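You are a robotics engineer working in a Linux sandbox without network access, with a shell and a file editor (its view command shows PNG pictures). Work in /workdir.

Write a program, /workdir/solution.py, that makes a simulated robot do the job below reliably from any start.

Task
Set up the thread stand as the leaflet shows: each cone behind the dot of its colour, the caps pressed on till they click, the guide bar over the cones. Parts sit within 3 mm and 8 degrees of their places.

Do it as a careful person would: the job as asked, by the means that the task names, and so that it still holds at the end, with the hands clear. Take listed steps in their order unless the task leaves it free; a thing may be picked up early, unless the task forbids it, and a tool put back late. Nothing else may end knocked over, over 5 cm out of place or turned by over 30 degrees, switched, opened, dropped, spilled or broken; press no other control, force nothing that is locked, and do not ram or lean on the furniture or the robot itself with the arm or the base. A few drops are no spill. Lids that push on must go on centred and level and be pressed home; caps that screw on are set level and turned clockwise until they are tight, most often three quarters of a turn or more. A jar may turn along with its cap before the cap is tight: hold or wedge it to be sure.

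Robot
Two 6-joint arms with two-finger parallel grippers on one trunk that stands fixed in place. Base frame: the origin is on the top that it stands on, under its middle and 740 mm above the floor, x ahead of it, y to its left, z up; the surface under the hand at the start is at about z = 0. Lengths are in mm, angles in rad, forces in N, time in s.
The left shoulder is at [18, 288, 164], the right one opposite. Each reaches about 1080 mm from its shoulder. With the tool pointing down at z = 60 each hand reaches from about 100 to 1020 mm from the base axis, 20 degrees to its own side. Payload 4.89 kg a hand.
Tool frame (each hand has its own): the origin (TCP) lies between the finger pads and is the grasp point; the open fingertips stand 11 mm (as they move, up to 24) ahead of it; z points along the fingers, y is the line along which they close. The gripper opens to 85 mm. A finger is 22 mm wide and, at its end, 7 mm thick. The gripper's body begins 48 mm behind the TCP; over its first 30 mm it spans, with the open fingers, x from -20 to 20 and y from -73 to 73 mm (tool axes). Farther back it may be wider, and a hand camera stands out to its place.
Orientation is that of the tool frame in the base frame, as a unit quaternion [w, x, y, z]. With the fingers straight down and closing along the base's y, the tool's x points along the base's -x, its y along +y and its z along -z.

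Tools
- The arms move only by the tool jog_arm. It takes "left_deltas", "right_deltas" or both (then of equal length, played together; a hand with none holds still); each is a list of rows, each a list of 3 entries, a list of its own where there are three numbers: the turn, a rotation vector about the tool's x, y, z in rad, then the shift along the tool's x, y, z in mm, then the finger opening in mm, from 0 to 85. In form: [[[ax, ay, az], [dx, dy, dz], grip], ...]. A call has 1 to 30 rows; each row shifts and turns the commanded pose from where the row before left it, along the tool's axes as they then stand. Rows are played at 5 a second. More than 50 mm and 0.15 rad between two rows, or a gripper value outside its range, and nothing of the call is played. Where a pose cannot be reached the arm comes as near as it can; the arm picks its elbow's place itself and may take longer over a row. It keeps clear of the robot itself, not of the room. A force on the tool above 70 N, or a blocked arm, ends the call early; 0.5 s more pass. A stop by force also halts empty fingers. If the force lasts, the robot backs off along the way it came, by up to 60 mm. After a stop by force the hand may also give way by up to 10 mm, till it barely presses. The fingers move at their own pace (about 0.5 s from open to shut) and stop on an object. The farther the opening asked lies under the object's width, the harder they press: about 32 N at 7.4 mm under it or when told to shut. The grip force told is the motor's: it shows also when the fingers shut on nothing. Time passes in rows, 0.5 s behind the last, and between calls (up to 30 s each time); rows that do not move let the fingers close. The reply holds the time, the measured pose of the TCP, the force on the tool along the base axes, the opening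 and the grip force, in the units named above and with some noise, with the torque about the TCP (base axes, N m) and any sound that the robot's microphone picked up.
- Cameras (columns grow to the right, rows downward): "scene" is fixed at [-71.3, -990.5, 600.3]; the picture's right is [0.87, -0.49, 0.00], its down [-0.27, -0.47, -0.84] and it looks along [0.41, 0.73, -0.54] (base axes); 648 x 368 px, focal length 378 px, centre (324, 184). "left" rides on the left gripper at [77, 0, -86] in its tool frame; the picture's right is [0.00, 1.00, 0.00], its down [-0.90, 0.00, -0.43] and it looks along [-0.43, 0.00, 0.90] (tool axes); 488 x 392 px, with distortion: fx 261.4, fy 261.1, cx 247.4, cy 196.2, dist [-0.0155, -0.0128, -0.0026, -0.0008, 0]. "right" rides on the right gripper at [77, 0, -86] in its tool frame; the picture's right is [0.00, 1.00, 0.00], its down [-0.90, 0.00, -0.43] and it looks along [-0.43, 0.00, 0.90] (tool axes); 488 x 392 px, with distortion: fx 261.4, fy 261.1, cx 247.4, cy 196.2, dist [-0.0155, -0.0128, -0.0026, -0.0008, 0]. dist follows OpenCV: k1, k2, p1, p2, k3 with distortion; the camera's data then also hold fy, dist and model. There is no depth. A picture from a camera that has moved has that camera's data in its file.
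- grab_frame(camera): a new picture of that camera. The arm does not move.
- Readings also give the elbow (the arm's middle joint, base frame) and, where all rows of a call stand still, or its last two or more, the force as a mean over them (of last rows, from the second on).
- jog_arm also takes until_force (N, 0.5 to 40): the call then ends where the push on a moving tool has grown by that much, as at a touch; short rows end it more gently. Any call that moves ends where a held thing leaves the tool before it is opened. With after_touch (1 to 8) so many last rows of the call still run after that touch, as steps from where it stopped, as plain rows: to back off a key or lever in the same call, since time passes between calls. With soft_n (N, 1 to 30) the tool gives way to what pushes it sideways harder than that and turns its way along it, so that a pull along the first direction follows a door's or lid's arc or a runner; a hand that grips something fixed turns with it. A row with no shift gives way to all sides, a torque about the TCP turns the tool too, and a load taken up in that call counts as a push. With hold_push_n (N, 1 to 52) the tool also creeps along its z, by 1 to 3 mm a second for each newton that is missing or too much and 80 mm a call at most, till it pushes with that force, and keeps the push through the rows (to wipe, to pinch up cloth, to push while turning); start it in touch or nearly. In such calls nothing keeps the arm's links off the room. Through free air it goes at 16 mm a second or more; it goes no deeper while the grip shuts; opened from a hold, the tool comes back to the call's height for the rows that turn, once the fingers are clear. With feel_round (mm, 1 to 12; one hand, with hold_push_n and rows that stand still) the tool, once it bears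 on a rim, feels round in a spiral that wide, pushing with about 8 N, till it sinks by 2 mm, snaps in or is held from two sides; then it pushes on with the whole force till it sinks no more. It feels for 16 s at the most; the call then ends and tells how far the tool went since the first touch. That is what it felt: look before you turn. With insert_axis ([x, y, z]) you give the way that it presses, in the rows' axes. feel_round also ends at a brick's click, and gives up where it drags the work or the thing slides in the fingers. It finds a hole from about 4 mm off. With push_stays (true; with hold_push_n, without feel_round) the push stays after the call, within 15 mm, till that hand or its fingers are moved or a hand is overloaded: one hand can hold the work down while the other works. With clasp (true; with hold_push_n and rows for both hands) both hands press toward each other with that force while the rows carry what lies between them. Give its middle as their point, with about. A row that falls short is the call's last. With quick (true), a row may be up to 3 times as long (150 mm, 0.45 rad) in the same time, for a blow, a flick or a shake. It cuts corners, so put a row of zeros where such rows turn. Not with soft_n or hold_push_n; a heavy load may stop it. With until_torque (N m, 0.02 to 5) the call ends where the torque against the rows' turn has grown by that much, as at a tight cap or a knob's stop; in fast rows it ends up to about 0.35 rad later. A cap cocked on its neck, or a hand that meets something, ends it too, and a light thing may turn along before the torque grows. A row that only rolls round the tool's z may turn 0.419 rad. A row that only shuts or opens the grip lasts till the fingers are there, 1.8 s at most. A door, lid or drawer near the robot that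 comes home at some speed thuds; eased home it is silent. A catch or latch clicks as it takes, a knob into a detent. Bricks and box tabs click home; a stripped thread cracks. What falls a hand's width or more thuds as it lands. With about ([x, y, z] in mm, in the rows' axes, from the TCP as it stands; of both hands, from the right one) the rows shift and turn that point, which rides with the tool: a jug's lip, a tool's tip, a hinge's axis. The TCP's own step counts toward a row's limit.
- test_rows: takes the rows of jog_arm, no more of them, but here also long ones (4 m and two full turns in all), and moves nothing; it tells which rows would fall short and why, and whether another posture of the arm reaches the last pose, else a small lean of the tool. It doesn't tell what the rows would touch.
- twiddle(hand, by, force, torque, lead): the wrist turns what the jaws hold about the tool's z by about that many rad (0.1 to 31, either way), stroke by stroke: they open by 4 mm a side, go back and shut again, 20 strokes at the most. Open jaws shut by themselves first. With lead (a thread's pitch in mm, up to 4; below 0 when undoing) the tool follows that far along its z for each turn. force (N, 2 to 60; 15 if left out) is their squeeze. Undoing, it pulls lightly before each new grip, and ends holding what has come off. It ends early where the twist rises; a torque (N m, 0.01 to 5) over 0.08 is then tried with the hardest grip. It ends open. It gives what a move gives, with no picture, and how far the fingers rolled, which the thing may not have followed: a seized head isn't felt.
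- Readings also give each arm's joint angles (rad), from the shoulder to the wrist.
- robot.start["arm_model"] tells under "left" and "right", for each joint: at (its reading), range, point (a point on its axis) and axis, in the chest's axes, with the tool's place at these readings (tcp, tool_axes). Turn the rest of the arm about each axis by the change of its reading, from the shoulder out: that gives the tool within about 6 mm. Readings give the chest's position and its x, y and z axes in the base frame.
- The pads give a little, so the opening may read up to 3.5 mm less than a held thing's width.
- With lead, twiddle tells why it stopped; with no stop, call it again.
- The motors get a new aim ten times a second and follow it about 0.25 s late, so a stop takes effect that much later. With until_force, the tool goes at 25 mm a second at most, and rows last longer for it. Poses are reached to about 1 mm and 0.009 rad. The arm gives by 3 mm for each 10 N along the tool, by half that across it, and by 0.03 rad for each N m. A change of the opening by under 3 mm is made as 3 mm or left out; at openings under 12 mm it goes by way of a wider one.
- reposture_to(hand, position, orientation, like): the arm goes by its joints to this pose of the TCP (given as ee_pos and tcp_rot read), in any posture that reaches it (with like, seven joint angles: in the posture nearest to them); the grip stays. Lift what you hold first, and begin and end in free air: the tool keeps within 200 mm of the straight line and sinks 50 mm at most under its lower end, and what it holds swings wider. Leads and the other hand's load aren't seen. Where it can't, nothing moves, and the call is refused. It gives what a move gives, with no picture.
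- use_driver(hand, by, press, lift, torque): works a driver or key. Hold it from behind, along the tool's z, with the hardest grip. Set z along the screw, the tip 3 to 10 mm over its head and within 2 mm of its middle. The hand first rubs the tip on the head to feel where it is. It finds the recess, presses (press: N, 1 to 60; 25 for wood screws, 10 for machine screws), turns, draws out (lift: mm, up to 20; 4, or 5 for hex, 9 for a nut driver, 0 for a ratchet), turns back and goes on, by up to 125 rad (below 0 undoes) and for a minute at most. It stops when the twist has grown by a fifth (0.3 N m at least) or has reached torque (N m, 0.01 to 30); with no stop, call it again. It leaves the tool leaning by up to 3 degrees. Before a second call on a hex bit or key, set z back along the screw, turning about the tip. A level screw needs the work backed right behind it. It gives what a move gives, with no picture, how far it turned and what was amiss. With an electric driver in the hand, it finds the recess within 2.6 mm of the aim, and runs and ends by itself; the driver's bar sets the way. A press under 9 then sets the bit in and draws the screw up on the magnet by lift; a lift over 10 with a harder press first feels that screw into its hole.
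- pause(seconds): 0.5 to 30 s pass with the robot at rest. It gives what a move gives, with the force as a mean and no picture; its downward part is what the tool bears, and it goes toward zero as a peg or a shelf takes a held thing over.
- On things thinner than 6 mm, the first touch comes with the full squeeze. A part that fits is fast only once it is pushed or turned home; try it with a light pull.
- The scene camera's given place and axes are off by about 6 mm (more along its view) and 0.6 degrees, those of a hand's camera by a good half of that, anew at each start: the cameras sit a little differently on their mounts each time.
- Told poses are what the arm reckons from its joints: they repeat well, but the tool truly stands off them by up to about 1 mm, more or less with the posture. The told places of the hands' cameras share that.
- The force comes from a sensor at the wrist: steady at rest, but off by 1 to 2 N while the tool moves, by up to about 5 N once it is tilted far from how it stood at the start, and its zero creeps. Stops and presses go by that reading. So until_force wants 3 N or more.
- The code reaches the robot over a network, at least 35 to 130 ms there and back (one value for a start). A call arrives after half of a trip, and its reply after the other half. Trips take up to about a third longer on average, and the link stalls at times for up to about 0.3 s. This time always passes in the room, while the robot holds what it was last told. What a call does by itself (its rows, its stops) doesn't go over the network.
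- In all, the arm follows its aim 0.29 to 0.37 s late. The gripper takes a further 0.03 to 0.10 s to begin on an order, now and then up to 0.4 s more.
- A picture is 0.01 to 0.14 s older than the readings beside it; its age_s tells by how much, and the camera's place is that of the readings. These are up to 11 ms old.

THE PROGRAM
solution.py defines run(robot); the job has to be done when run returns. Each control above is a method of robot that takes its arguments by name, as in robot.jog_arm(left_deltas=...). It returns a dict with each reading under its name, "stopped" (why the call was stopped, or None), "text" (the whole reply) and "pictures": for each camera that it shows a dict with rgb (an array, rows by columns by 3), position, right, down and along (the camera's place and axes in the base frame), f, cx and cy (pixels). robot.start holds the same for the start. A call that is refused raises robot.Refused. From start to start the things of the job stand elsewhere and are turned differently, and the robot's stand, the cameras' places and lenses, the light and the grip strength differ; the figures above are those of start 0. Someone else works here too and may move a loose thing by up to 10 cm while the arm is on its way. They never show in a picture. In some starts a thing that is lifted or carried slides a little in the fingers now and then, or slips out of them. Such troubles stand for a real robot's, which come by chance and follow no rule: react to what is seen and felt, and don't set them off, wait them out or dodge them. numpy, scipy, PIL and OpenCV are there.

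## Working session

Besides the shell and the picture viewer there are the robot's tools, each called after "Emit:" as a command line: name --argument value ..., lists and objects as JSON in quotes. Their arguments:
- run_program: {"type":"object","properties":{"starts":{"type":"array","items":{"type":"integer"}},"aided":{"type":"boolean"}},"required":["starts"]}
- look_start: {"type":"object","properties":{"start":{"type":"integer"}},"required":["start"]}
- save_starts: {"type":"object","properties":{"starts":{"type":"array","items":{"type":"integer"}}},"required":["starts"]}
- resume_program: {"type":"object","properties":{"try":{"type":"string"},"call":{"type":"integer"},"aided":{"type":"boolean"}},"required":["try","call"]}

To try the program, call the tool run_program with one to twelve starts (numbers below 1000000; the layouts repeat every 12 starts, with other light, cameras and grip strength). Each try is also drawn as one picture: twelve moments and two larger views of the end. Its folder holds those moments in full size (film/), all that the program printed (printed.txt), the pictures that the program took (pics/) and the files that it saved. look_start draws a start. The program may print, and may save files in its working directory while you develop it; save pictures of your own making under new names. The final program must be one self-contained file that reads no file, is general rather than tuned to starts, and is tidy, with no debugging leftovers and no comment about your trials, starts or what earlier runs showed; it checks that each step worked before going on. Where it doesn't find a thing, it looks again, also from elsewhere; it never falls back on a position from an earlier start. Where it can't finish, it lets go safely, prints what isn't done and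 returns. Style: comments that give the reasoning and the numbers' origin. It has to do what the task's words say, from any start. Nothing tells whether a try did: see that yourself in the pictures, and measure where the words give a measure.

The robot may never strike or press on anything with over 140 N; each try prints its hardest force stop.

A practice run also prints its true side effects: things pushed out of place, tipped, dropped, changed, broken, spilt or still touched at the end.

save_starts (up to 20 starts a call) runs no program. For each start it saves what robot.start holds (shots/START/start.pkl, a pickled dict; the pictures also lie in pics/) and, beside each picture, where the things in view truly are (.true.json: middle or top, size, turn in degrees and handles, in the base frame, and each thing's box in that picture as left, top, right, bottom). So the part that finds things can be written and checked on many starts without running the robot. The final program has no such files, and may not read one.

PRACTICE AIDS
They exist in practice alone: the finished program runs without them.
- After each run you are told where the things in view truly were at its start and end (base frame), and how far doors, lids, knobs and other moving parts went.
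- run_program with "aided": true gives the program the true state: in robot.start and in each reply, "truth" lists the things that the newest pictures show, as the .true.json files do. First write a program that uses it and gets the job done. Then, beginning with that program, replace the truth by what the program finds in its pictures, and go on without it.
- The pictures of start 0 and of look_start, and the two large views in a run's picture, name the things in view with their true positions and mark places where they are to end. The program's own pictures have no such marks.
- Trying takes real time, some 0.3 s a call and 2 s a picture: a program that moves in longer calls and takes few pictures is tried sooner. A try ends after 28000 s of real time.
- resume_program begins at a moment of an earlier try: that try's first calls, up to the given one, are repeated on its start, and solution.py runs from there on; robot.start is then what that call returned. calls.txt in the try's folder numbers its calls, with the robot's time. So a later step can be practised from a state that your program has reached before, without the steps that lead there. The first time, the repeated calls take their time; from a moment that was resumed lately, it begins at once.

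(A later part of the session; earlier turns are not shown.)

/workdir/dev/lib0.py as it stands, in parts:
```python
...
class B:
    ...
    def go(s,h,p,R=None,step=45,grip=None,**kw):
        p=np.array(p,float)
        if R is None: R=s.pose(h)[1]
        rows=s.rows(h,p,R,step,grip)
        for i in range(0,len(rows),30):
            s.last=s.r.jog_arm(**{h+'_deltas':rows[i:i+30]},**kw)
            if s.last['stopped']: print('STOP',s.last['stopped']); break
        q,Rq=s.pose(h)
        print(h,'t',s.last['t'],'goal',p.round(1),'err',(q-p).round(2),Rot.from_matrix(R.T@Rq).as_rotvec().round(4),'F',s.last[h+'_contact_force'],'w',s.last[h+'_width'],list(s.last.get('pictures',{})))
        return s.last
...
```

Emit:
run_program --starts '[0]' --aided true

```text
start 0: the program ran to its end; ended at 55 s after 70 calls; force stops 0; side effects: none; picture: runs/004_start0/film.png
truly, at the start (base frame, mm): thread stand base middle [367.0, -152.0, 74.0], turned -89.0 degrees; felt pad middle [329.0, 262.0, 5.0], turned -35.0 degrees; cone holder middle [168.0, -341.0, 24.0], turned -46.0 degrees; yellow thread cone middle [427.0, -454.0, 53.0], turned -82.0 degrees; felt pad middle [269.0, 72.0, 5.0], turned -94.0 degrees; cone holder middle [209.0, -501.0, 24.0], turned 82.0 degrees; green thread cone middle [433.0, 91.0, 53.0], turned -98.0 degrees; felt pad middle [520.0, 9.0, 5.0], turned -113.0 degrees; cone holder middle [518.0, -214.0, 24.0], turned 158.0 degrees; red thread cone middle [485.0, -336.0, 53.0], turned -86.0 degrees; cone holder middle [234.0, -661.0, 24.0], turned -59.0 degrees; blue thread cone middle [509.0, 205.0, 53.0], turned 41.0 degrees; square mast middle [557.0, -550.0, 111.0], turned -121.0 degrees; thread guide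 bar middle [197.0, -147.0, 13.0], turned -78.0 degrees; spool cap middle [339.0, 182.0, 8.0], turned -88.0 degrees; spool cap middle [341.0, -485.0, 8.0], turned 39.0 degrees
truly, at the end (base frame, mm): thread stand base middle [367.0, -152.0, 74.0], turned -89.0 degrees; felt pad middle [329.0, 262.0, 5.0], turned -35.0 degrees; cone holder middle [168.0, -341.0, 24.0], turned -46.0 degrees; yellow thread cone middle [427.0, -454.0, 53.0], turned -82.0 degrees; felt pad middle [269.0, 72.0, 5.0], turned -94.0 degrees; cone holder middle [209.0, -501.0, 24.0], turned 82.0 degrees; green thread cone middle [433.0, 91.0, 53.0], turned -98.0 degrees; felt pad middle [520.0, 9.0, 5.0], turned -113.0 degrees; cone holder middle [518.0, -214.0, 24.0], turned 158.0 degrees; red thread cone middle [485.0, -336.0, 53.0], turned -86.0 degrees; felt pad middle [282.0, 380.0, 5.0], turned -13.0 degrees; cone holder middle [234.0, -661.0, 24.0], turned -59.0 degrees; blue thread cone middle [509.0, 205.0, 53.0], turned 41.0 degrees; square mast middle [557.0, -550.0, 111.0], turned -121.0 degrees; spool cap middle [339.0, 182.0, 8.0], turned -88.0 degrees; spool cap middle [341.0, -485.0, 8.0], turned 39.0 degrees
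r [0.5 0.  0.1] [-0.004  0.     0.   ] F [-0.2, 0.6, 0.8] w 85.2 []
right t 22.7 goal [ 220. -150.  180.] err [-0.1  0.2  0.1] [ 0.001  -0.0018 -0.0016] F [-0.1, 0.1, -0.1] w 85.2 []
right t 24.1 goal [ 220. -150.   80.] err [0.4 0.  0.1] [0.0032 0.0024 0.0002] F [0.6, 0.3, 0.8] w 85.2 []
right t 25.5 goal [ 220. -150.  200.] err [-0.7 -0.6  0. ] [ 0.0019 -0.0035  0.0011] F [-0.2, -0.4, 0.0] w 85.2 []
right t 28.1 goal [ 340. -485.  260.] err [ 0.4 -0.2 -0.4] [-0.004  0.008 -0.002] F [-0.2, 0.5, 0.5] w 85.2 []
right t 29.7 goal [ 340. -485.  120.] err [ 0.4 -0.4  0.8] [ 0.002  0.004 -0.002] F [0.2, 0.3, 0.8] w 85.2 []
right t 30.8 goal [ 340. -485.   40.] err [ 1.2  0.  -0.3] [ 0.006 -0.004 -0.002] F [-0.2, 0.3, 1.1] w 85.2 []
right t 32.4 goal [ 427. -454.  170.] err [-0.2 -0.3 -0.1] [-0.002 -0.004  0.008] F [0.3, 0.4, 0.2] w 85.2 []
right t 33.5 goal [ 467. -454.  150.] err [-0.1 -0.3 -0.3] [-0.004  0.     0.   ] F [-0.9, 0.3, 0.6] w 85.2 []
right t 35.1 goal [ 367. -454.  140.] err [0.6 0.1 0.2] [ 0.0014  0.0028 -0.0024] F [1.4, -0.2, -1.3] w 85.2 []
right t 36.1 goal [ 340. -454.  110.] err [24.8 -0.3 27.8] [ 0.0012  0.1843 -0.0026] F [1.0, -1.0, -1.5] w 85.2 []
right t 37.6 goal [ 450. -550.  260.] err [-0.1  0.3 -0.5] [-0.0028  0.0013 -0.0035] F [0.5, 0.1, -0.7] w 85.2 []
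right t 39.0 goal [ 557. -550.  260.] err [0.5 0.1 0.1] [ 0.002 -0.004  0.004] F [0.0, 0.7, 1.1] w 85.2 []
right t 40.6 goal [ 400. -600.  260.] err [ 0.2 -0.7  0.8] [ 0.002 -0.004  0.004] F [-0.2, 0.3, 0.6] w 85.2 []
right t 42.4 goal [ 260. -661.  130.] err [-1.2 -0.5  1.4] [-0.004  0.008 -0.006] F [0.6, 0.4, 0.9] w 85.2 []
right t 43.6 goal [ 234. -661.   70.] err [ 0.2  0.3 -1.1] [0.002 0.002 0.002] F [-0.2, 0.1, 1.2] w 85.2 []
right t 44.8 goal [ 280. -661.   70.] err [-0.3  0.   0.3] [-0.004  0.     0.002] F [-0.7, 0.0, 0.1] w 85.2 []
right t 46.5 goal [ 220. -661.   85.] err [ 0.3 -0.5  0. ] [ 0.0084 -0.003  -0.0068] F [1.2, -0.4, -1.5] w 85.2 []
right t 48.5 goal [ 300. -661.  300.] err [ 0.2 -1.4  0.3] [-0.004  0.     0.002] F [-0.2, 0.5, -0.3] w 85.2 []
left t 50.5 goal [329. 262. 200.] err [-0.6 -0.2  0.3] [-0.002  0.    -0.002] F [0.2, -0.1, 0.2] w 85.2 []
left t 51.9 goal [329. 262.  70.] err [-0.4 -0.7  0.6] [ 0.     0.002 -0.002] F [0.1, 0.0, 0.0] w 85.2 []
left t 52.9 goal [329. 262.  35.] err [ 0.5  0.3 -0.2] [ 0.    -0.002  0.006] F [0.8, 0.2, -0.3] w 85.2 []
left t 54.9 goal [329. 262. 300.] err [-0.4  0.6 -0.7] [ 0.006 -0.004 -0.002] F [0.2, 0.0, -0.1] w 85.2 []
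```

```bash
cd /workdir; head -24 runs/004_start0/printed.txt; cat > dev/mont.py <<'EOF'
import sys,pickle,numpy as np,cv2
def load(f):
    r=pickle.load(open(f,'rb')); p=r['pictures'] if 'pictures' in r else {'x':r}
    return list(p.values())[0]
def mont(ims,names,cols=3,s=1.33,out='dev/a.png',gamma=1):
    T=[]
    for im,n in zip(ims,names):
        im=np.ascontiguousarray(im)
        if gamma!=1: im=(255*(im/255.)**gamma).astype(np.uint8)
        im=cv2.resize(im,None,fx=s,fy=s,interpolation=cv2.INTER_CUBIC)
        cv2.putText(im,n,(4,16),0,.55,(255,255,0),1); T.append(im)
    H=max(t.shape[0] for t in T);W=max(t.shape[1] for t in T)
    T=[np.pad(t,((0,H-t.shape[0]),(0,W-t.shape[1]),(0,0))) for t in T]
    while len(T)%cols: T.append(T[0]*0)
    cv2.imwrite(out,np.vstack([np.hstack(T[i:i+cols]) for i in range(0,len(T),cols)])[...,::-1])
if __name__=='__main__':
    d,out,cols,s=sys.argv[1:5]; names=sys.argv[5:]
    mont([load(f'{d}/{n}.pkl')['rgb'] for n in names],names,int(cols),float(s),out)
EOF
python3 dev/mont.py runs/004_start0 dev/a.png 2 2 base1 base2 base5 base6
python3 dev/mont.py runs/004_start0 dev/b.png 2 2 bar0 bar1 bar2 bar4
python3 dev/mont.py runs/004_start0 dev/c.png 3 1.33 cap0 cap1 cone0 cone1 cone2 mast0 mast1 hold1 hold3 pad0 pad1 pad2
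```

```text
left t 1.9 goal [600. 300. 400.] err [-0.1 -0.7  0.6] [ 0.002 -0.004  0.   ] F [0.0, -0.2, -0.1] w 85.2 []
left t 3.6 goal [400. 400. 400.] err [0.8 0.2 0.3] [ 0.    -0.002  0.   ] F [0.0, 0.1, 0.2] w 85.2 []
right t 4.8 goal [ 522. -404.  420.] err [-0.7  0.1  0.1] [ 0.    -0.002  0.   ] F [-0.4, 0.3, 0.0] w 85.2 []
right t 6.9 goal [ 380. -150.  300.] err [ 0.2 -0.6  0.4] [0.002 0.002 0.   ] F [0.3, -0.1, 0.2] w 85.2 []
right t 8.2 goal [ 380. -150.  200.] err [-0.1  0.9 -0.4] [0.    0.004 0.   ] F [-0.1, 0.4, 0.8] w 85.2 []
right t 9.4 goal [ 430. -150.  185.] err [ 0.5 -0.6  0.6] [-0.004 -0.004  0.   ] F [-0.6, 0.2, 0.4] w 85.2 []
right t 10.8 goal [ 380. -230.  185.] err [0.2 0.6 0. ] [-0.002 -0.004  0.   ] F [0.2, 0.6, 0.3] w 85.2 []
right t 12.4 goal [380. -70. 185.] err [-0.6 -0.6 -0.6] [0.006 0.006 0.   ] F [-0.1, 0.3, 0.4] w 85.2 []
right t 14.0 goal [ 330. -150.  185.] err [ 0.1 -0.1  0.1] [-0.0024 -0.003   0.0068] F [0.8, 0.4, -1.5] w 85.2 []
right t 15.2 goal [ 290. -150.  130.] err [ 0.5 -0.9 -0.3] [-0.0007  0.0059 -0.0019] F [0.9, -1.0, -1.5] w 85.2 []
right t 16.6 goal [ 290. -150.  200.] err [-0.7  0.3 -0.3] [ 0.004  -0.0053 -0.0006] F [0.2, 0.1, -1.1] w 85.2 []
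right t 18.0 goal [ 230. -150.  200.] err [0.9 0.5 1.2] [-0.002 -0.004  0.   ] F [-0.2, 0.7, -0.3] w 85.2 []
right t 19.2 goal [ 230. -150.  120.] err [-1.2  0.  -0.7] [0.004 0.006 0.   ] F [0.1, 0.1, 1.0] w 85.2 []
right t 20.3 goal [ 230. -150.   65.] err [0.5 0.  0.1] [-0.004  0.     0.   ] F [-0.2, 0.6, 0.8] w 85.2 []
right t 22.7 goal [ 220. -150.  180.] err [-0.1  0.2  0.1] [ 0.001  -0.0018 -0.0016] F [-0.1, 0.1, -0.1] w 85.2 []
right t 24.1 goal [ 220. -150.   80.] err [0.4 0.  0.1] [0.0032 0.0024 0.0002] F [0.6, 0.3, 0.8] w 85.2 []
right t 25.5 goal [ 220. -150.  200.] err [-0.7 -0.6  0. ] [ 0.0019 -0.0035  0.0011] F [-0.2, -0.4, 0.0] w 85.2 []
right t 28.1 goal [ 340. -485.  260.] err [ 0.4 -0.2 -0.4] [-0.004  0.008 -0.002] F [-0.2, 0.5, 0.5] w 85.2 []
right t 29.7 goal [ 340. -485.  120.] err [ 0.4 -0.4  0.8] [ 0.002  0.004 -0.002] F [0.2, 0.3, 0.8] w 85.2 []
right t 30.8 goal [ 340. -485.   40.] err [ 1.2  0.  -0.3] [ 0.006 -0.004 -0.002] F [-0.2, 0.3, 1.1] w 85.2 []
right t 32.4 goal [ 427. -454.  170.] err [-0.2 -0.3 -0.1] [-0.002 -0.004  0.008] F [0.3, 0.4, 0.2] w 85.2 []
right t 33.5 goal [ 467. -454.  150.] err [-0.1 -0.3 -0.3] [-0.004  0.     0.   ] F [-0.9, 0.3, 0.6] w 85.2 []
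right t 35.1 goal [ 367. -454.  140.] err [0.6 0.1 0.2] [ 0.0014  0.0028 -0.0024] F [1.4, -0.2, -1.3] w 85.2 []
right t 36.1 goal [ 340. -454.  110.] err [24.8 -0.3 27.8] [ 0.0012  0.1843 -0.0026] F [1.0, -1.0, -1.5] w 85.2 []
```

View /workdir/dev/a.png

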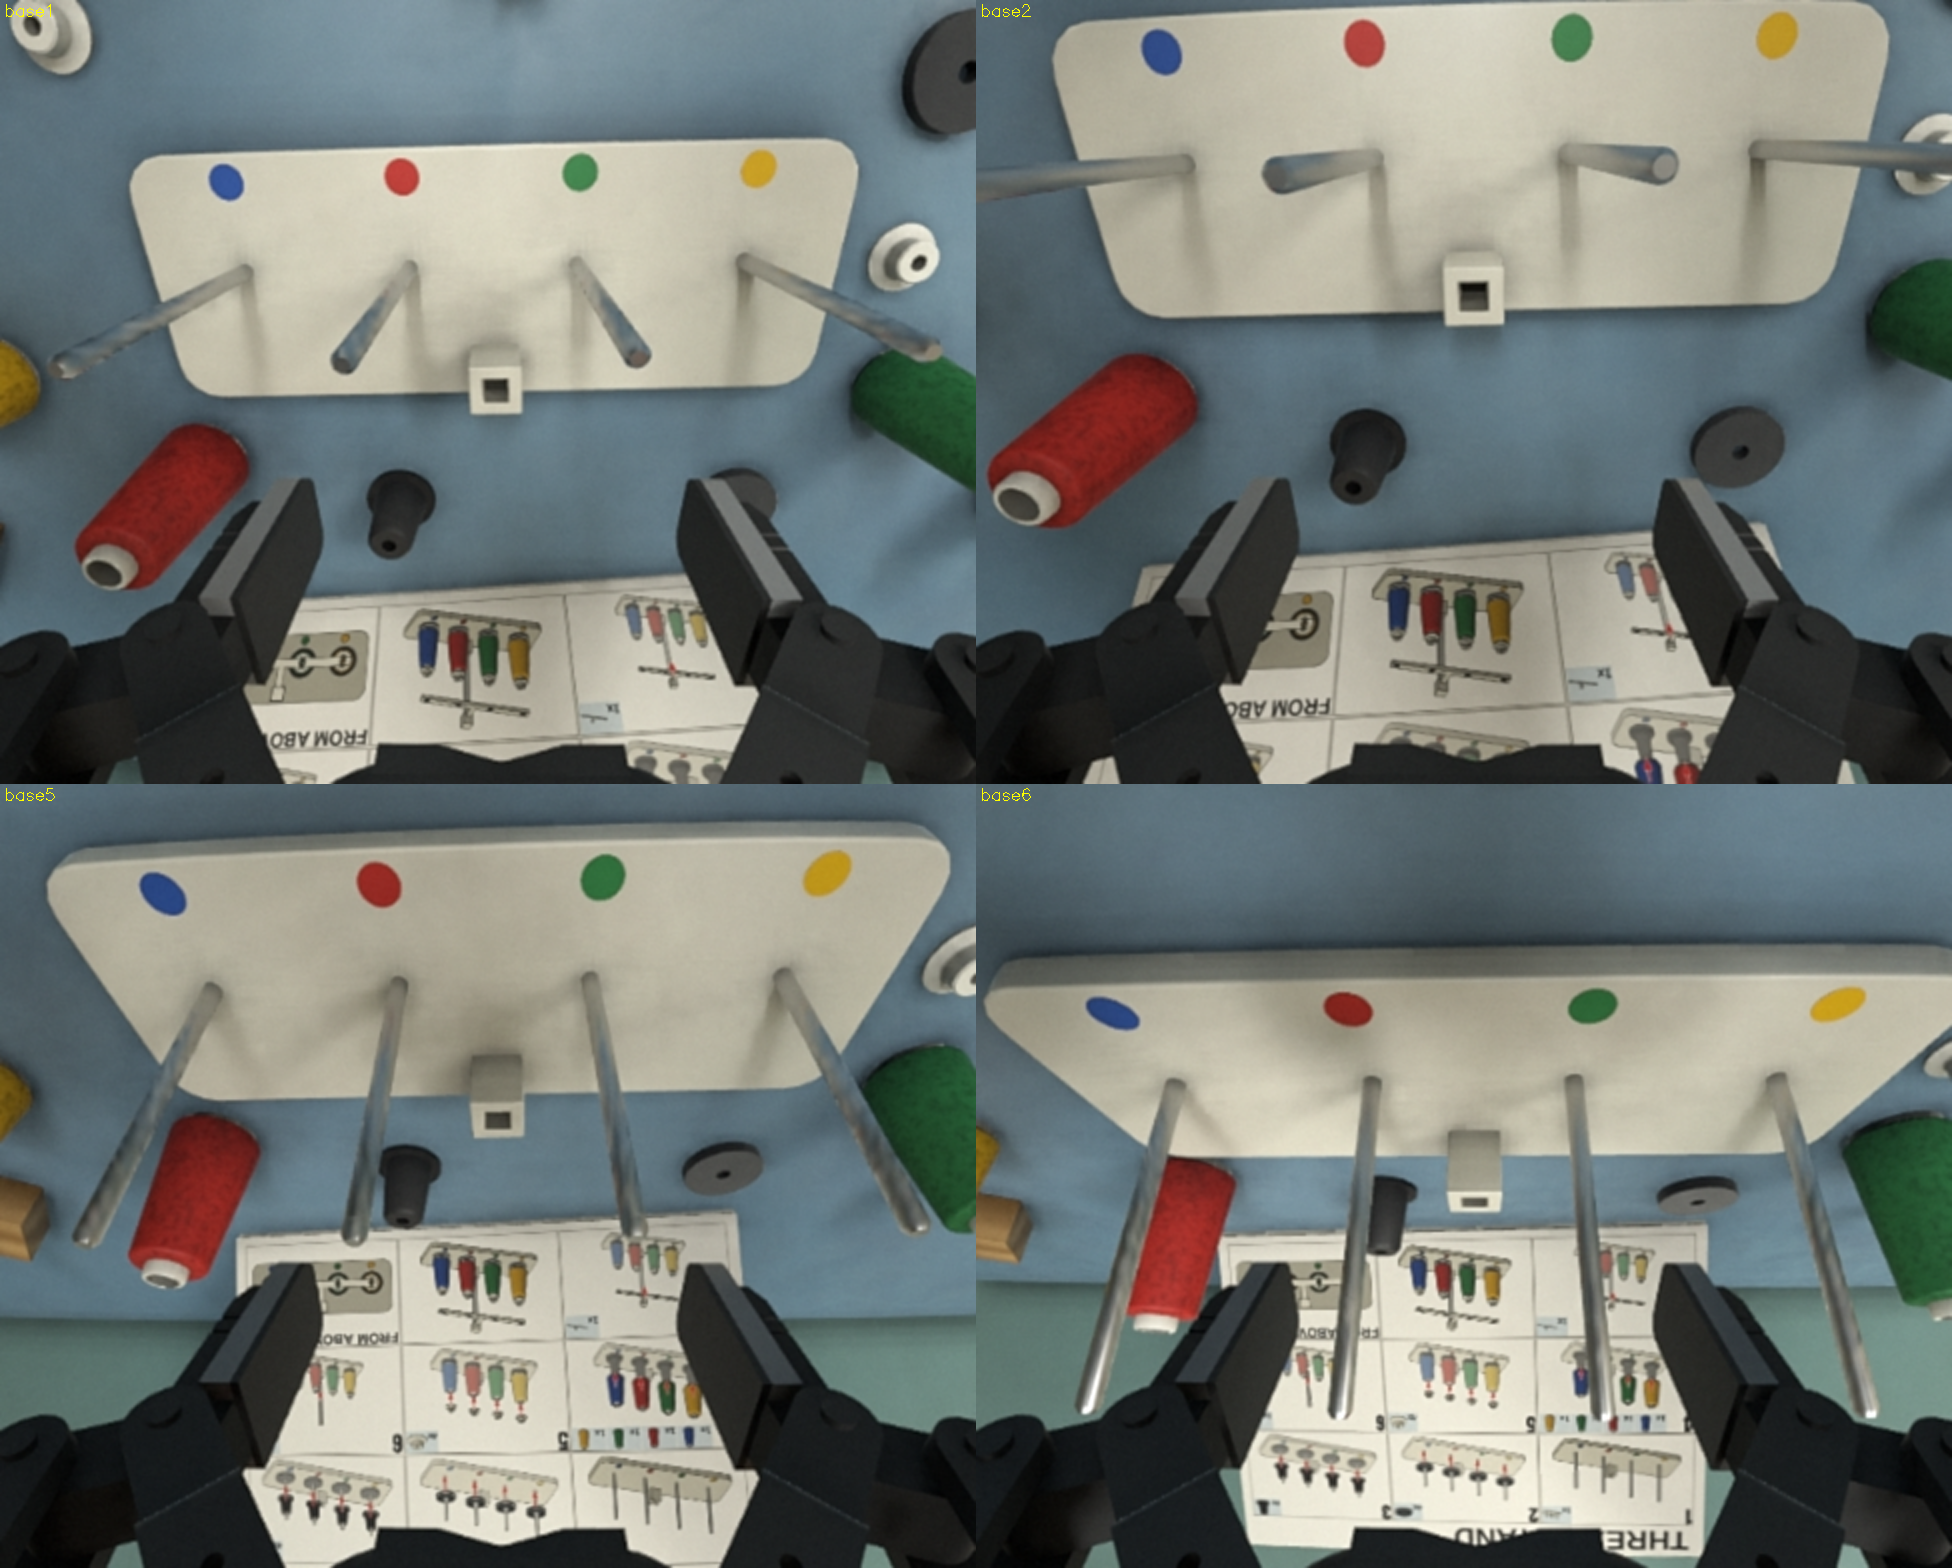

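View /workdir/dev/b.png

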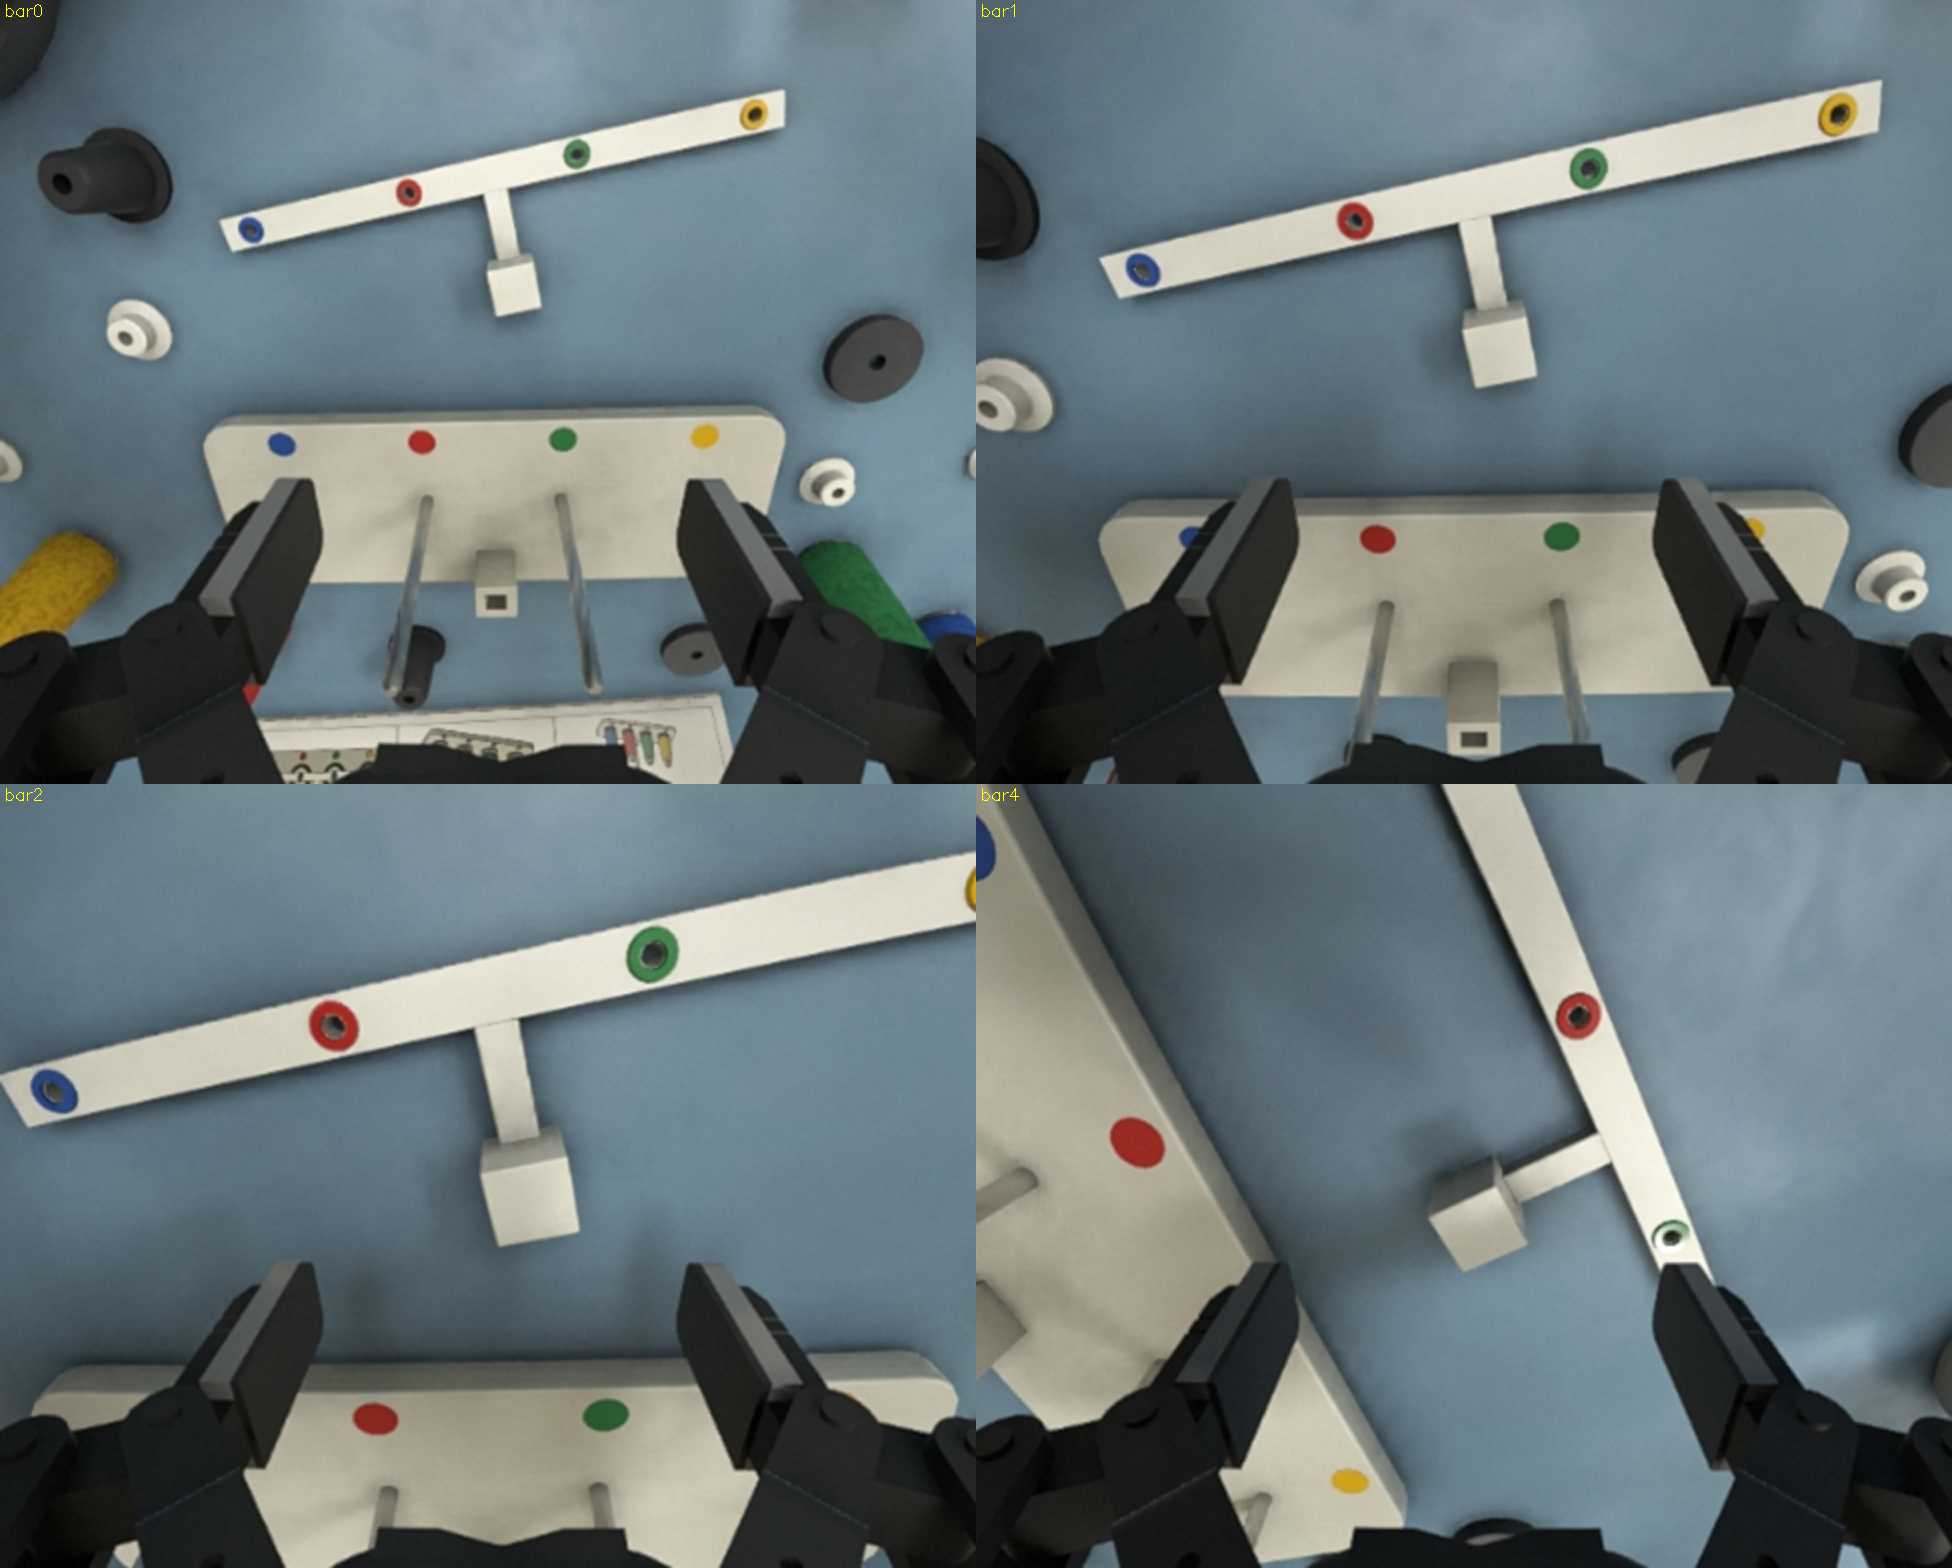

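View /workdir/dev/c.png

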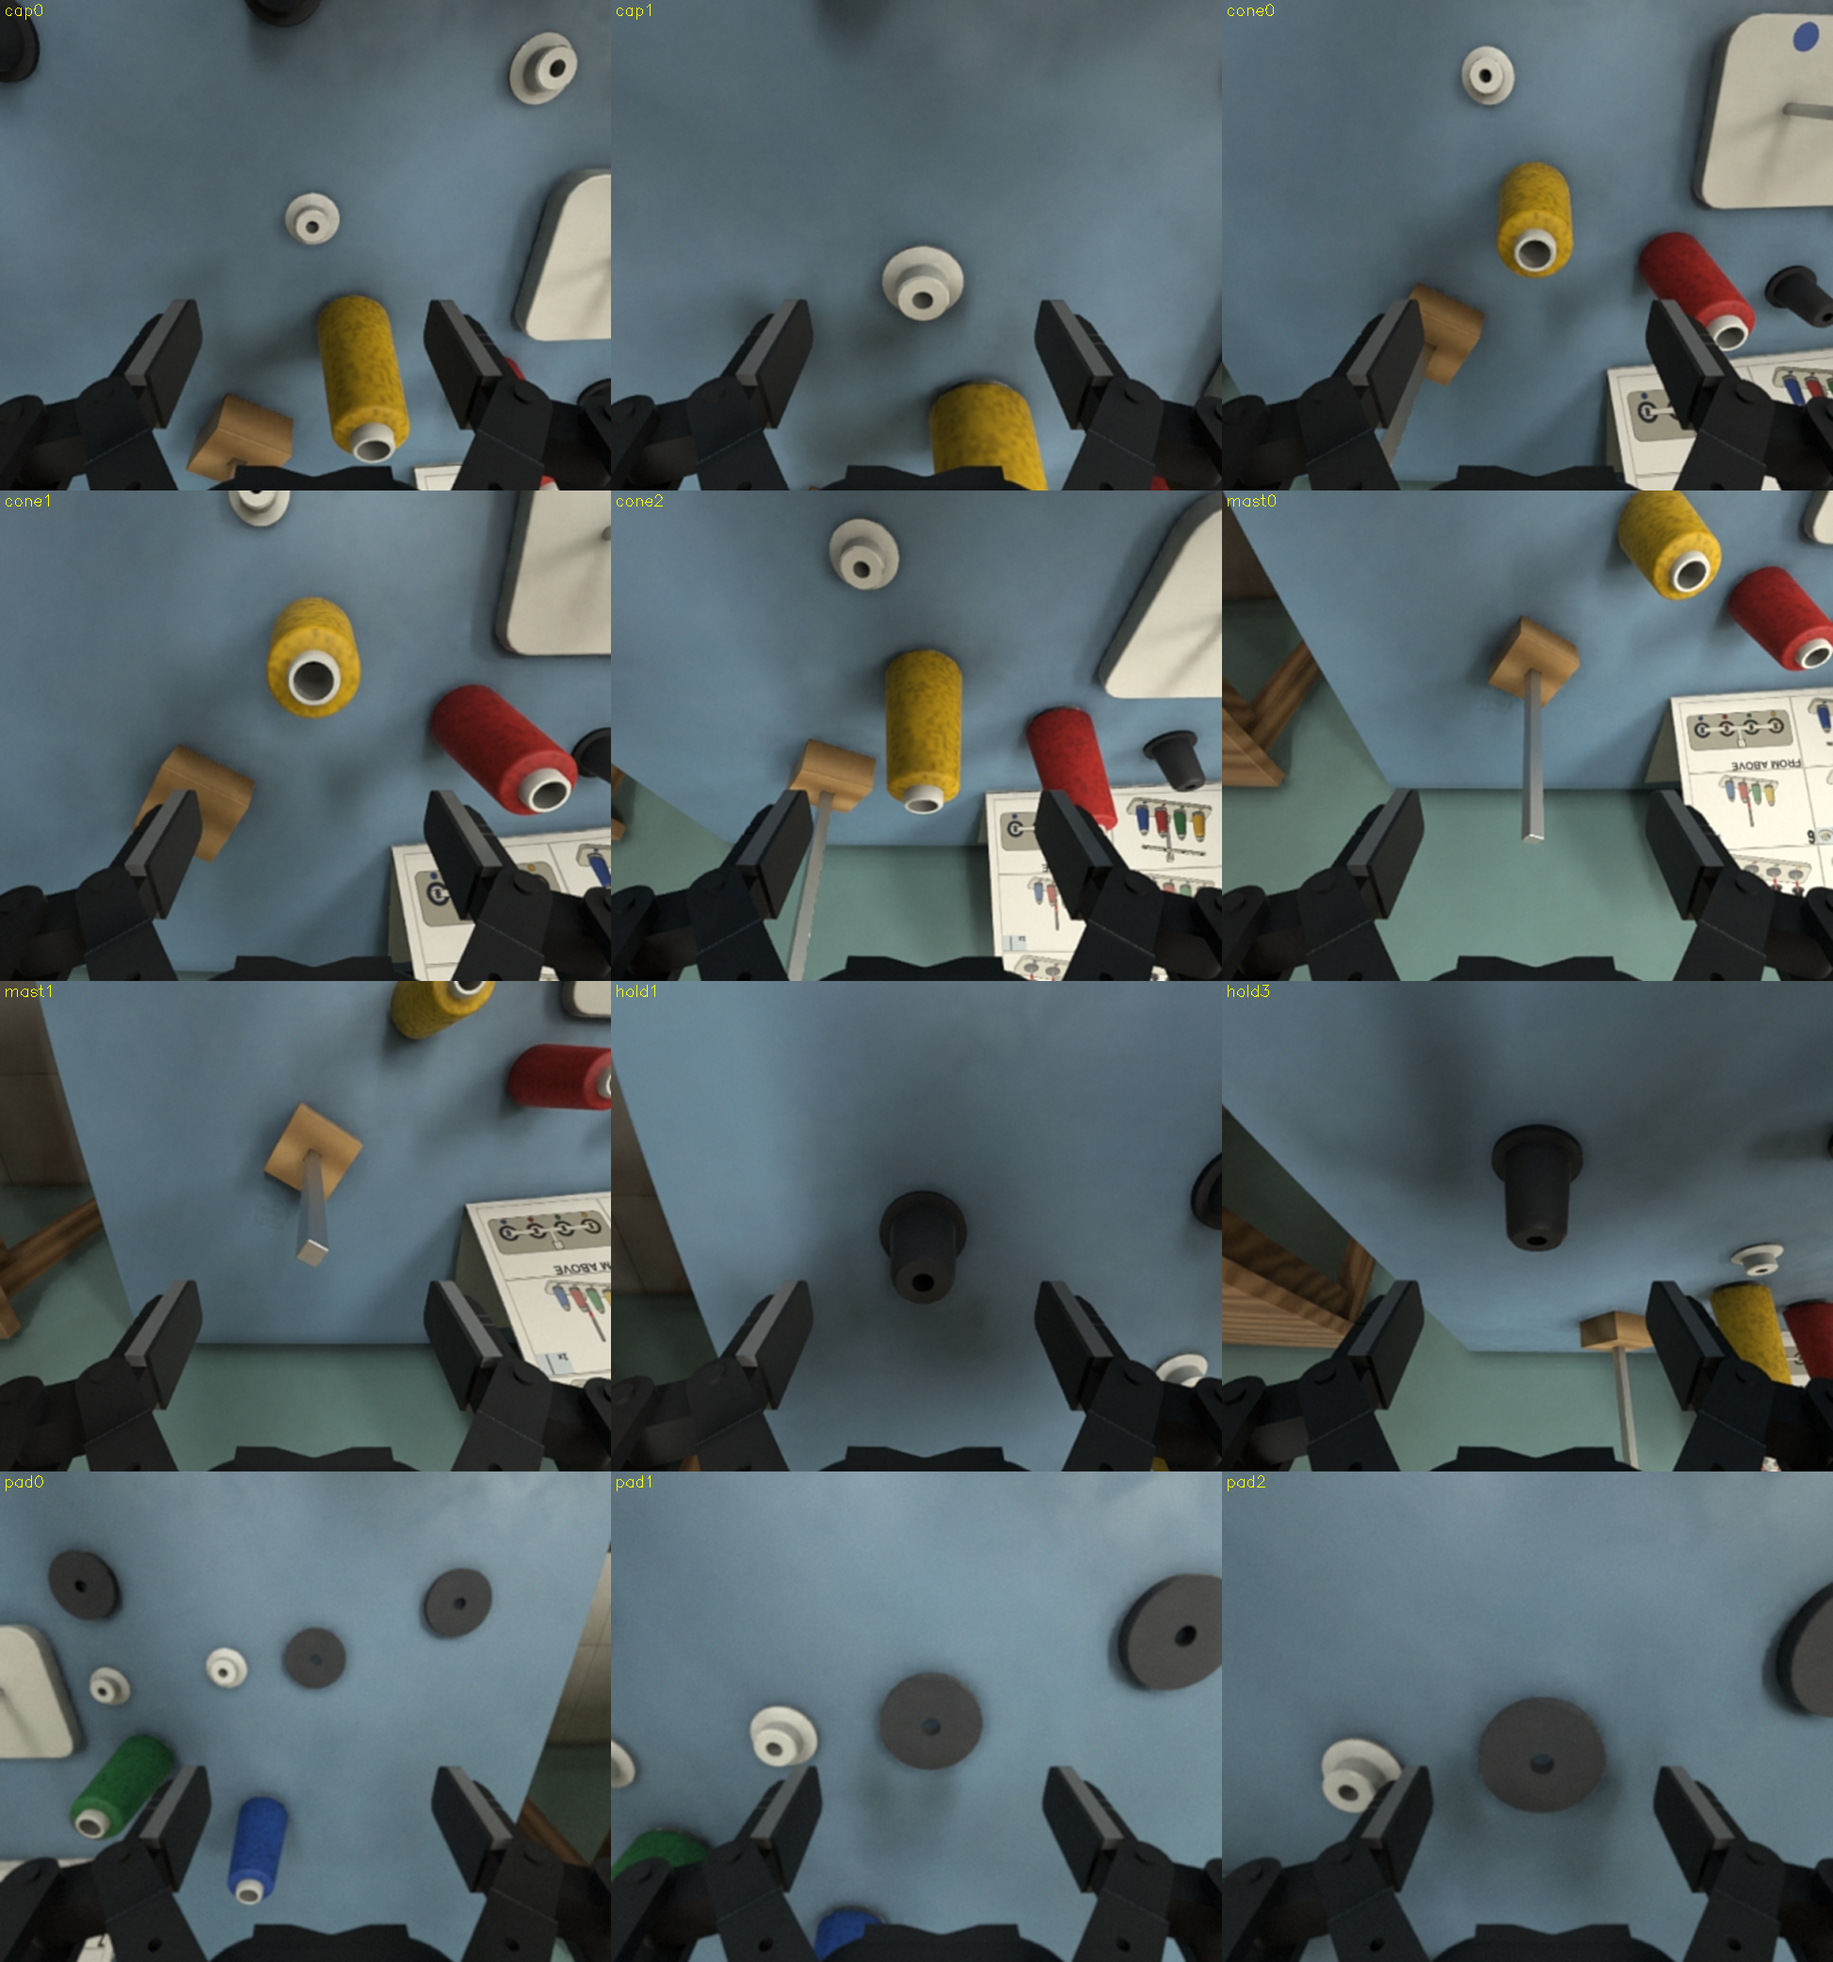

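```bash
cd /workdir; cat > dev/geo.py <<'EOF'
import numpy as np, cv2, pickle
from scipy.spatial.transform import Rotation as Rot
from scipy.optimize import least_squares
from scipy import ndimage as ndi
from mont import load, mont
class Cam:
    def __init__(s,p,d=np.zeros(6),k=np.zeros(4)):
        R=np.array([p['right'],p['down'],p['along']],float).T
        u,_,v=np.linalg.svd(R); R=u@v
        s.p=np.array(p['position'])+R@d[:3]; s.R=R@Rot.from_rotvec(d[3:6]).as_matrix()
        s.K=np.array([[p['f']*(1+k[0]),0,p['cx']+k[1]],[0,p.get('fy',p['f'])*(1+k[0]),p['cy']+k[2]],[0,0,1]]); s.d=np.array(p.get('dist',np.zeros(5)),float).copy(); s.d[0]+=k[3]
        s.rgb=p['rgb']
    def proj(s,P):
        Q=(np.asarray(P,float).reshape(-1,3)-s.p)@s.R
        x=Q[:,0]/Q[:,2];y=Q[:,1]/Q[:,2];r=x*x+y*y;k1,k2,p1,p2,k3=s.d
        f=1+k1*r+k2*r*r
        return np.c_[s.K[0,0]*(x*f+2*p1*x*y+p2*(r+2*x*x))+s.K[0,2],s.K[1,1]*(y*f+p1*(r+2*y*y)+2*p2*x*y)+s.K[1,2]]
    def ray(s,uv):
        q=cv2.undistortPoints(np.asarray(uv,float).reshape(-1,1,2),s.K,s.d).reshape(-1,2)
        return np.c_[q,np.ones(len(q))]@s.R.T
    def onz(s,uv,z):
        r=s.ray(uv); return s.p+r*((z-s.p[2])/r[:,2])[:,None]
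def circ(c,r,n=48):
    a=np.arange(n)*2*np.pi/n
    return np.array(c)+r*np.c_[np.cos(a),np.sin(a),0*a]
EOF
cat > dev/ba1.py <<'EOF'
from geo import *
names='base0 base1 base2 base3 base4 base5 base6 base6b bar0 bar1 bar2 bar3 bar4 bar5 cone0'.split()
P={n:load(f'/workdir/runs/004_start0/{n}.pkl') for n in names}
obs=[]
for n,p in P.items():
    c=Cam(p); im=p['rgb'].astype(float)
    sat=(im.max(2)-im.min(2))/(im.max(2)+1)
    for k in range(4):
        g=np.array([367-50,-152+(k-1.5)*86,14.])
        uv=c.proj(g)[0]
        if not(12<uv[0]<476 and 12<uv[1]<380): continue
        lab,N=ndi.label(sat>.38)
        best=None
        for i in range(1,N+1):
            m=lab==i
            if not 40<m.sum()<900: continue
            cy,cx=ndi.center_of_mass(m)
            if np.hypot(cx-uv[0],cy-uv[1])<14:
                ring=ndi.binary_dilation(m,iterations=5)&~ndi.binary_dilation(m,iterations=3)
                bg=np.median(im[ring],0); fg=np.median(im[ndi.binary_erosion(m,iterations=2)],0)
                if im[ring].std(0).max()>14: continue
                w=((im-bg)@(fg-bg)/((fg-bg)@(fg-bg)))*ndi.binary_dilation(m,iterations=3)
                ys,xs=np.nonzero(w); W=w[ys,xs]
                obs.append((n,k,xs,ys,W))
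print(len(obs))
def cen(c,xs,ys,W,z):
    X=c.onz(np.c_[xs,ys],z); Xa=c.onz(np.c_[xs+1,ys],z)-X; Xb=c.onz(np.c_[xs,ys+1],z)-X
    A=np.abs(np.cross(Xa,Xb)[:,2])*W
    return (X*A[:,None]).sum(0)/A.sum(),np.sqrt(A.sum()/np.pi)
O=[]
for n,k,xs,ys,W in obs:
    c=Cam(P[n]); X,r=cen(c,xs,ys,W,14); O.append((n,k,c.proj(X)[0])); print(n,k,X.round(2),round(r,2))
for usek in (0,1):
  def res(x):
    out=[]
    for n,k,uv in O:
        c=Cam(P[n],x[:6],x[11:15]*usek)
        a=x[9]
        g=np.array([x[6]-np.sin(a)*(k-1.5)*x[10],x[7]+np.cos(a)*(k-1.5)*x[10],x[8]])
        out+=list(c.proj(g)[0]-uv)
    return np.r_[out,x[:3]/3*.3,x[3:6]/.005*.3,x[11:15]*[1,.05,.05,1]]
  r=least_squares(res,np.r_[np.zeros(6),317,-152,14,0,86,0,0,0,0]); print(r.x.round(4),np.sqrt(np.mean(r.fun[:-10]**2)))
  print(np.sqrt(np.diag(np.linalg.inv(r.jac.T@r.jac))).round(4)*.3)
  for (n,k,uv),e in zip(O,r.fun[:-10].reshape(-1,2)): print(n,k,e.round(2),end='; ')
  print()
EOF
cd dev; python3 ba1.py
```

```text
48
base0 0 [ 318.44 -279.01   14.  ] 8.28
base0 2 [ 314.43 -107.72   14.  ] 8.4
base1 0 [ 319.17 -280.16   14.  ] 8.41
base1 1 [ 317.23 -194.38   14.  ] 8.38
base1 2 [ 315.15 -108.2    14.  ] 8.5
base1 3 [313.05 -21.77  14.  ] 8.51
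base2 0 [ 318.59 -280.23   14.  ] 8.44
base2 1 [ 316.6  -194.43   14.  ] 8.44
base2 2 [ 314.43 -108.15   14.  ] 8.48
base2 3 [312.22 -21.65  14.  ] 8.55
base3 0 [ 318.86 -279.67   14.  ] 8.44
base3 1 [ 316.84 -193.53   14.  ] 8.43
base3 2 [ 314.73 -107.03   14.  ] 8.53
base3 3 [312.71 -20.34  14.  ] 8.57
base4 0 [ 319.11 -280.44   14.  ] 8.43
base4 1 [ 317.16 -194.89   14.  ] 8.38
base4 2 [ 315.12 -109.08   14.  ] 8.42
base4 3 [313.09 -22.81  14.  ] 8.47
base5 0 [ 321.47 -280.48   14.  ] 8.47
base5 1 [ 319.55 -194.39   14.  ] 8.5
base5 2 [ 317.4  -108.09   14.  ] 8.55
base5 3 [315.29 -21.27  14.  ] 8.54
base6 0 [ 323.9  -282.04   14.  ] 8.63
base6 1 [ 322.38 -195.24   14.  ] 8.71
base6 2 [ 319.95 -107.72   14.  ] 8.71
base6 3 [318.12 -19.81  14.  ] 8.69
base6b 0 [ 321.   -279.98   14.  ] 8.38
base6b 1 [ 319.15 -194.19   14.  ] 8.36
base6b 2 [ 316.99 -108.2    14.  ] 8.45
base6b 3 [315.11 -21.55  14.  ] 8.44
bar0 0 [ 320.35 -279.58   14.  ] 8.3
bar0 2 [ 316.78 -108.31   14.  ] 8.42
bar0 3 [314.99 -21.94  14.  ] 8.36
bar1 1 [ 319.24 -194.8    14.  ] 8.43
bar1 2 [ 317.84 -108.35   14.  ] 8.51
bar2 1 [ 320.56 -195.07   14.  ] 8.53
bar2 2 [ 319.29 -108.59   14.  ] 8.66
bar3 0 [ 319.08 -279.85   14.  ] 8.45
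bar3 1 [ 317.13 -194.12   14.  ] 8.38
bar3 2 [ 315.14 -108.51   14.  ] 8.41
bar3 3 [313.1  -22.34  14.  ] 8.32
bar4 1 [ 318.38 -194.19   14.  ] 8.52
bar4 3 [314.23 -21.16  14.  ] 8.51
bar5 0 [ 318.89 -280.1    14.  ] 8.42
bar5 1 [ 316.88 -194.34   14.  ] 8.35
bar5 2 [ 314.91 -108.73   14.  ] 8.48
bar5 3 [312.97 -22.54  14.  ] 8.34
cone0 0 [ 318.38 -275.64   14.  ] 8.64
[ 2.890000e-02  1.507000e-01 -1.693700e+00 -2.800000e-03 -5.100000e-03
 -2.000000e-03  3.160441e+02 -1.526118e+02  1.891080e+01  2.340000e-02
  8.505570e+01  0.000000e+00  0.000000e+00  0.000000e+00  0.000000e+00] 0.1600926359340743
[2.2341e-01 2.6844e-01 1.5870e-01 8.4000e-04 6.3000e-04 4.2000e-04
 1.0692e-01 1.3125e-01 1.7211e-01 5.7000e-04 5.2530e-02 3.0000e-01
 6.0000e+00 6.0000e+00 3.0000e-01]
base0 0 [0.02 0.24]; base0 2 [0.02 0.21]; base1 0 [ 0.21 -0.13]; base1 1 [ 0.2  -0.21]; base1 2 [ 0.1  -0.15]; base1 3 [ 0.04 -0.08]; base2 0 [0.1  0.02]; base2 1 [ 0.15 -0.16]; base2 2 [ 0.03 -0.1 ]; base2 3 [0.02 0.01]; base3 0 [0.37 0.3 ]; base3 1 [0.28 0.31]; base3 2 [0.13 0.4 ]; base3 3 [0.13 0.38]; base4 0 [-0.07  0.01]; base4 1 [-0.14 -0.07]; base4 2 [-0.11 -0.05]; base4 3 [-0.25 -0.06]; base5 0 [-0.32  0.07]; base5 1 [-0.33 -0.15]; base5 2 [-0.06 -0.08]; base5 3 [-0.05 -0.08]; base6 0 [-0.07  0.22]; base6 1 [-0.11 -0.23]; base6 2 [-0.22  0.19]; base6 3 [-0.18  0.01]; base6b 0 [-0.05  0.  ]; base6b 1 [-0.03 -0.09]; base6b 2 [0.13 0.09]; base6b 3 [-0.04  0.01]; bar0 0 [-0.07 -0.09]; bar0 2 [ 0.18 -0.05]; bar0 3 [ 0.07 -0.04]; bar1 1 [0.16 0.11]; bar1 2 [ 0.01 -0.09]; bar2 1 [-0.16 -0.12]; bar2 2 [ 0.35 -0.33]; bar3 0 [-0.29 -0.15]; bar3 1 [-0.13 -0.05]; bar3 2 [0.06 0.13]; bar3 3 [-0.07 -0.  ]; bar4 1 [ 0.09 -0.05]; bar4 3 [ 0.06 -0.24]; bar5 0 [-0.01  0.14]; bar5 1 [0.   0.14]; bar5 2 [0.13 0.23]; bar5 3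 [0.02 0.02]; cone0 0 [-0.01 -0.09]; 
[-1.496000e-01 -5.130000e-02 -1.469600e+00 -1.200000e-03 -5.800000e-03
 -1.900000e-03  3.160280e+02 -1.526049e+02  1.890670e+01  2.320000e-02
  8.507450e+01 -7.000000e-04 -3.905000e-01 -6.792000e-01  1.000000e-04] 0.1493162496167121
[2.7426e-01 3.0846e-01 4.7322e-01 1.4700e-03 8.4000e-04 4.5000e-04
 1.0770e-01 1.3569e-01 1.9230e-01 6.0000e-04 5.5590e-02 2.2800e-03
 3.3639e-01 4.5531e-01 1.1700e-03]
base0 0 [-0.01  0.21]; base0 2 [-0.08  0.18]; base1 0 [ 0.23 -0.14]; base1 1 [ 0.18 -0.22]; base1 2 [ 0.06 -0.17]; base1 3 [ 0.01 -0.11]; base2 0 [0.17 0.11]; base2 1 [ 0.16 -0.08]; base2 2 [ 0.01 -0.03]; base2 3 [-0.01  0.05]; base3 0 [0.33 0.28]; base3 1 [0.23 0.28]; base3 2 [0.11 0.36]; base3 3 [0.15 0.32]; base4 0 [ 0.01 -0.  ]; base4 1 [-0.1  -0.06]; base4 2 [-0.11 -0.04]; base4 3 [-0.26 -0.05]; base5 0 [-0.26  0.12]; base5 1 [-0.31 -0.1 ]; base5 2 [-0.05 -0.05]; base5 3 [-0.02 -0.07]; base6 0 [-0.06  0.23]; base6 1 [-0.09 -0.21]; base6 2 [-0.15  0.2 ]; base6 3 [-0.03 -0.  ]; base6b 0 [-0.08 -0.05]; base6b 1 [-0.07 -0.14]; base6b 2 [0.09 0.04]; base6b 3 [-0.06 -0.05]; bar0 0 [-0.17 -0.2 ]; bar0 2 [ 0.12 -0.14]; bar0 3 [ 0.06 -0.12]; bar1 1 [0.09 0.09]; bar1 2 [ 0.03 -0.08]; bar2 1 [-0.21 -0.  ]; bar2 2 [ 0.46 -0.17]; bar3 0 [-0.21 -0.16]; bar3 1 [-0.14 -0.11]; bar3 2 [0.   0.07]; bar3 3 [-0.14 -0.04]; bar4 1 [0.14 0.  ]; bar4 3 [-0.02 -0.1 ]; bar5 0 [0.05 0.12]; bar5 1 [-0.02  0.07]; bar5 2 [0.07 0.15]; bar5 3 [-0.06 -0.04]; cone0 0 [-0.05 -0.16]; 
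```

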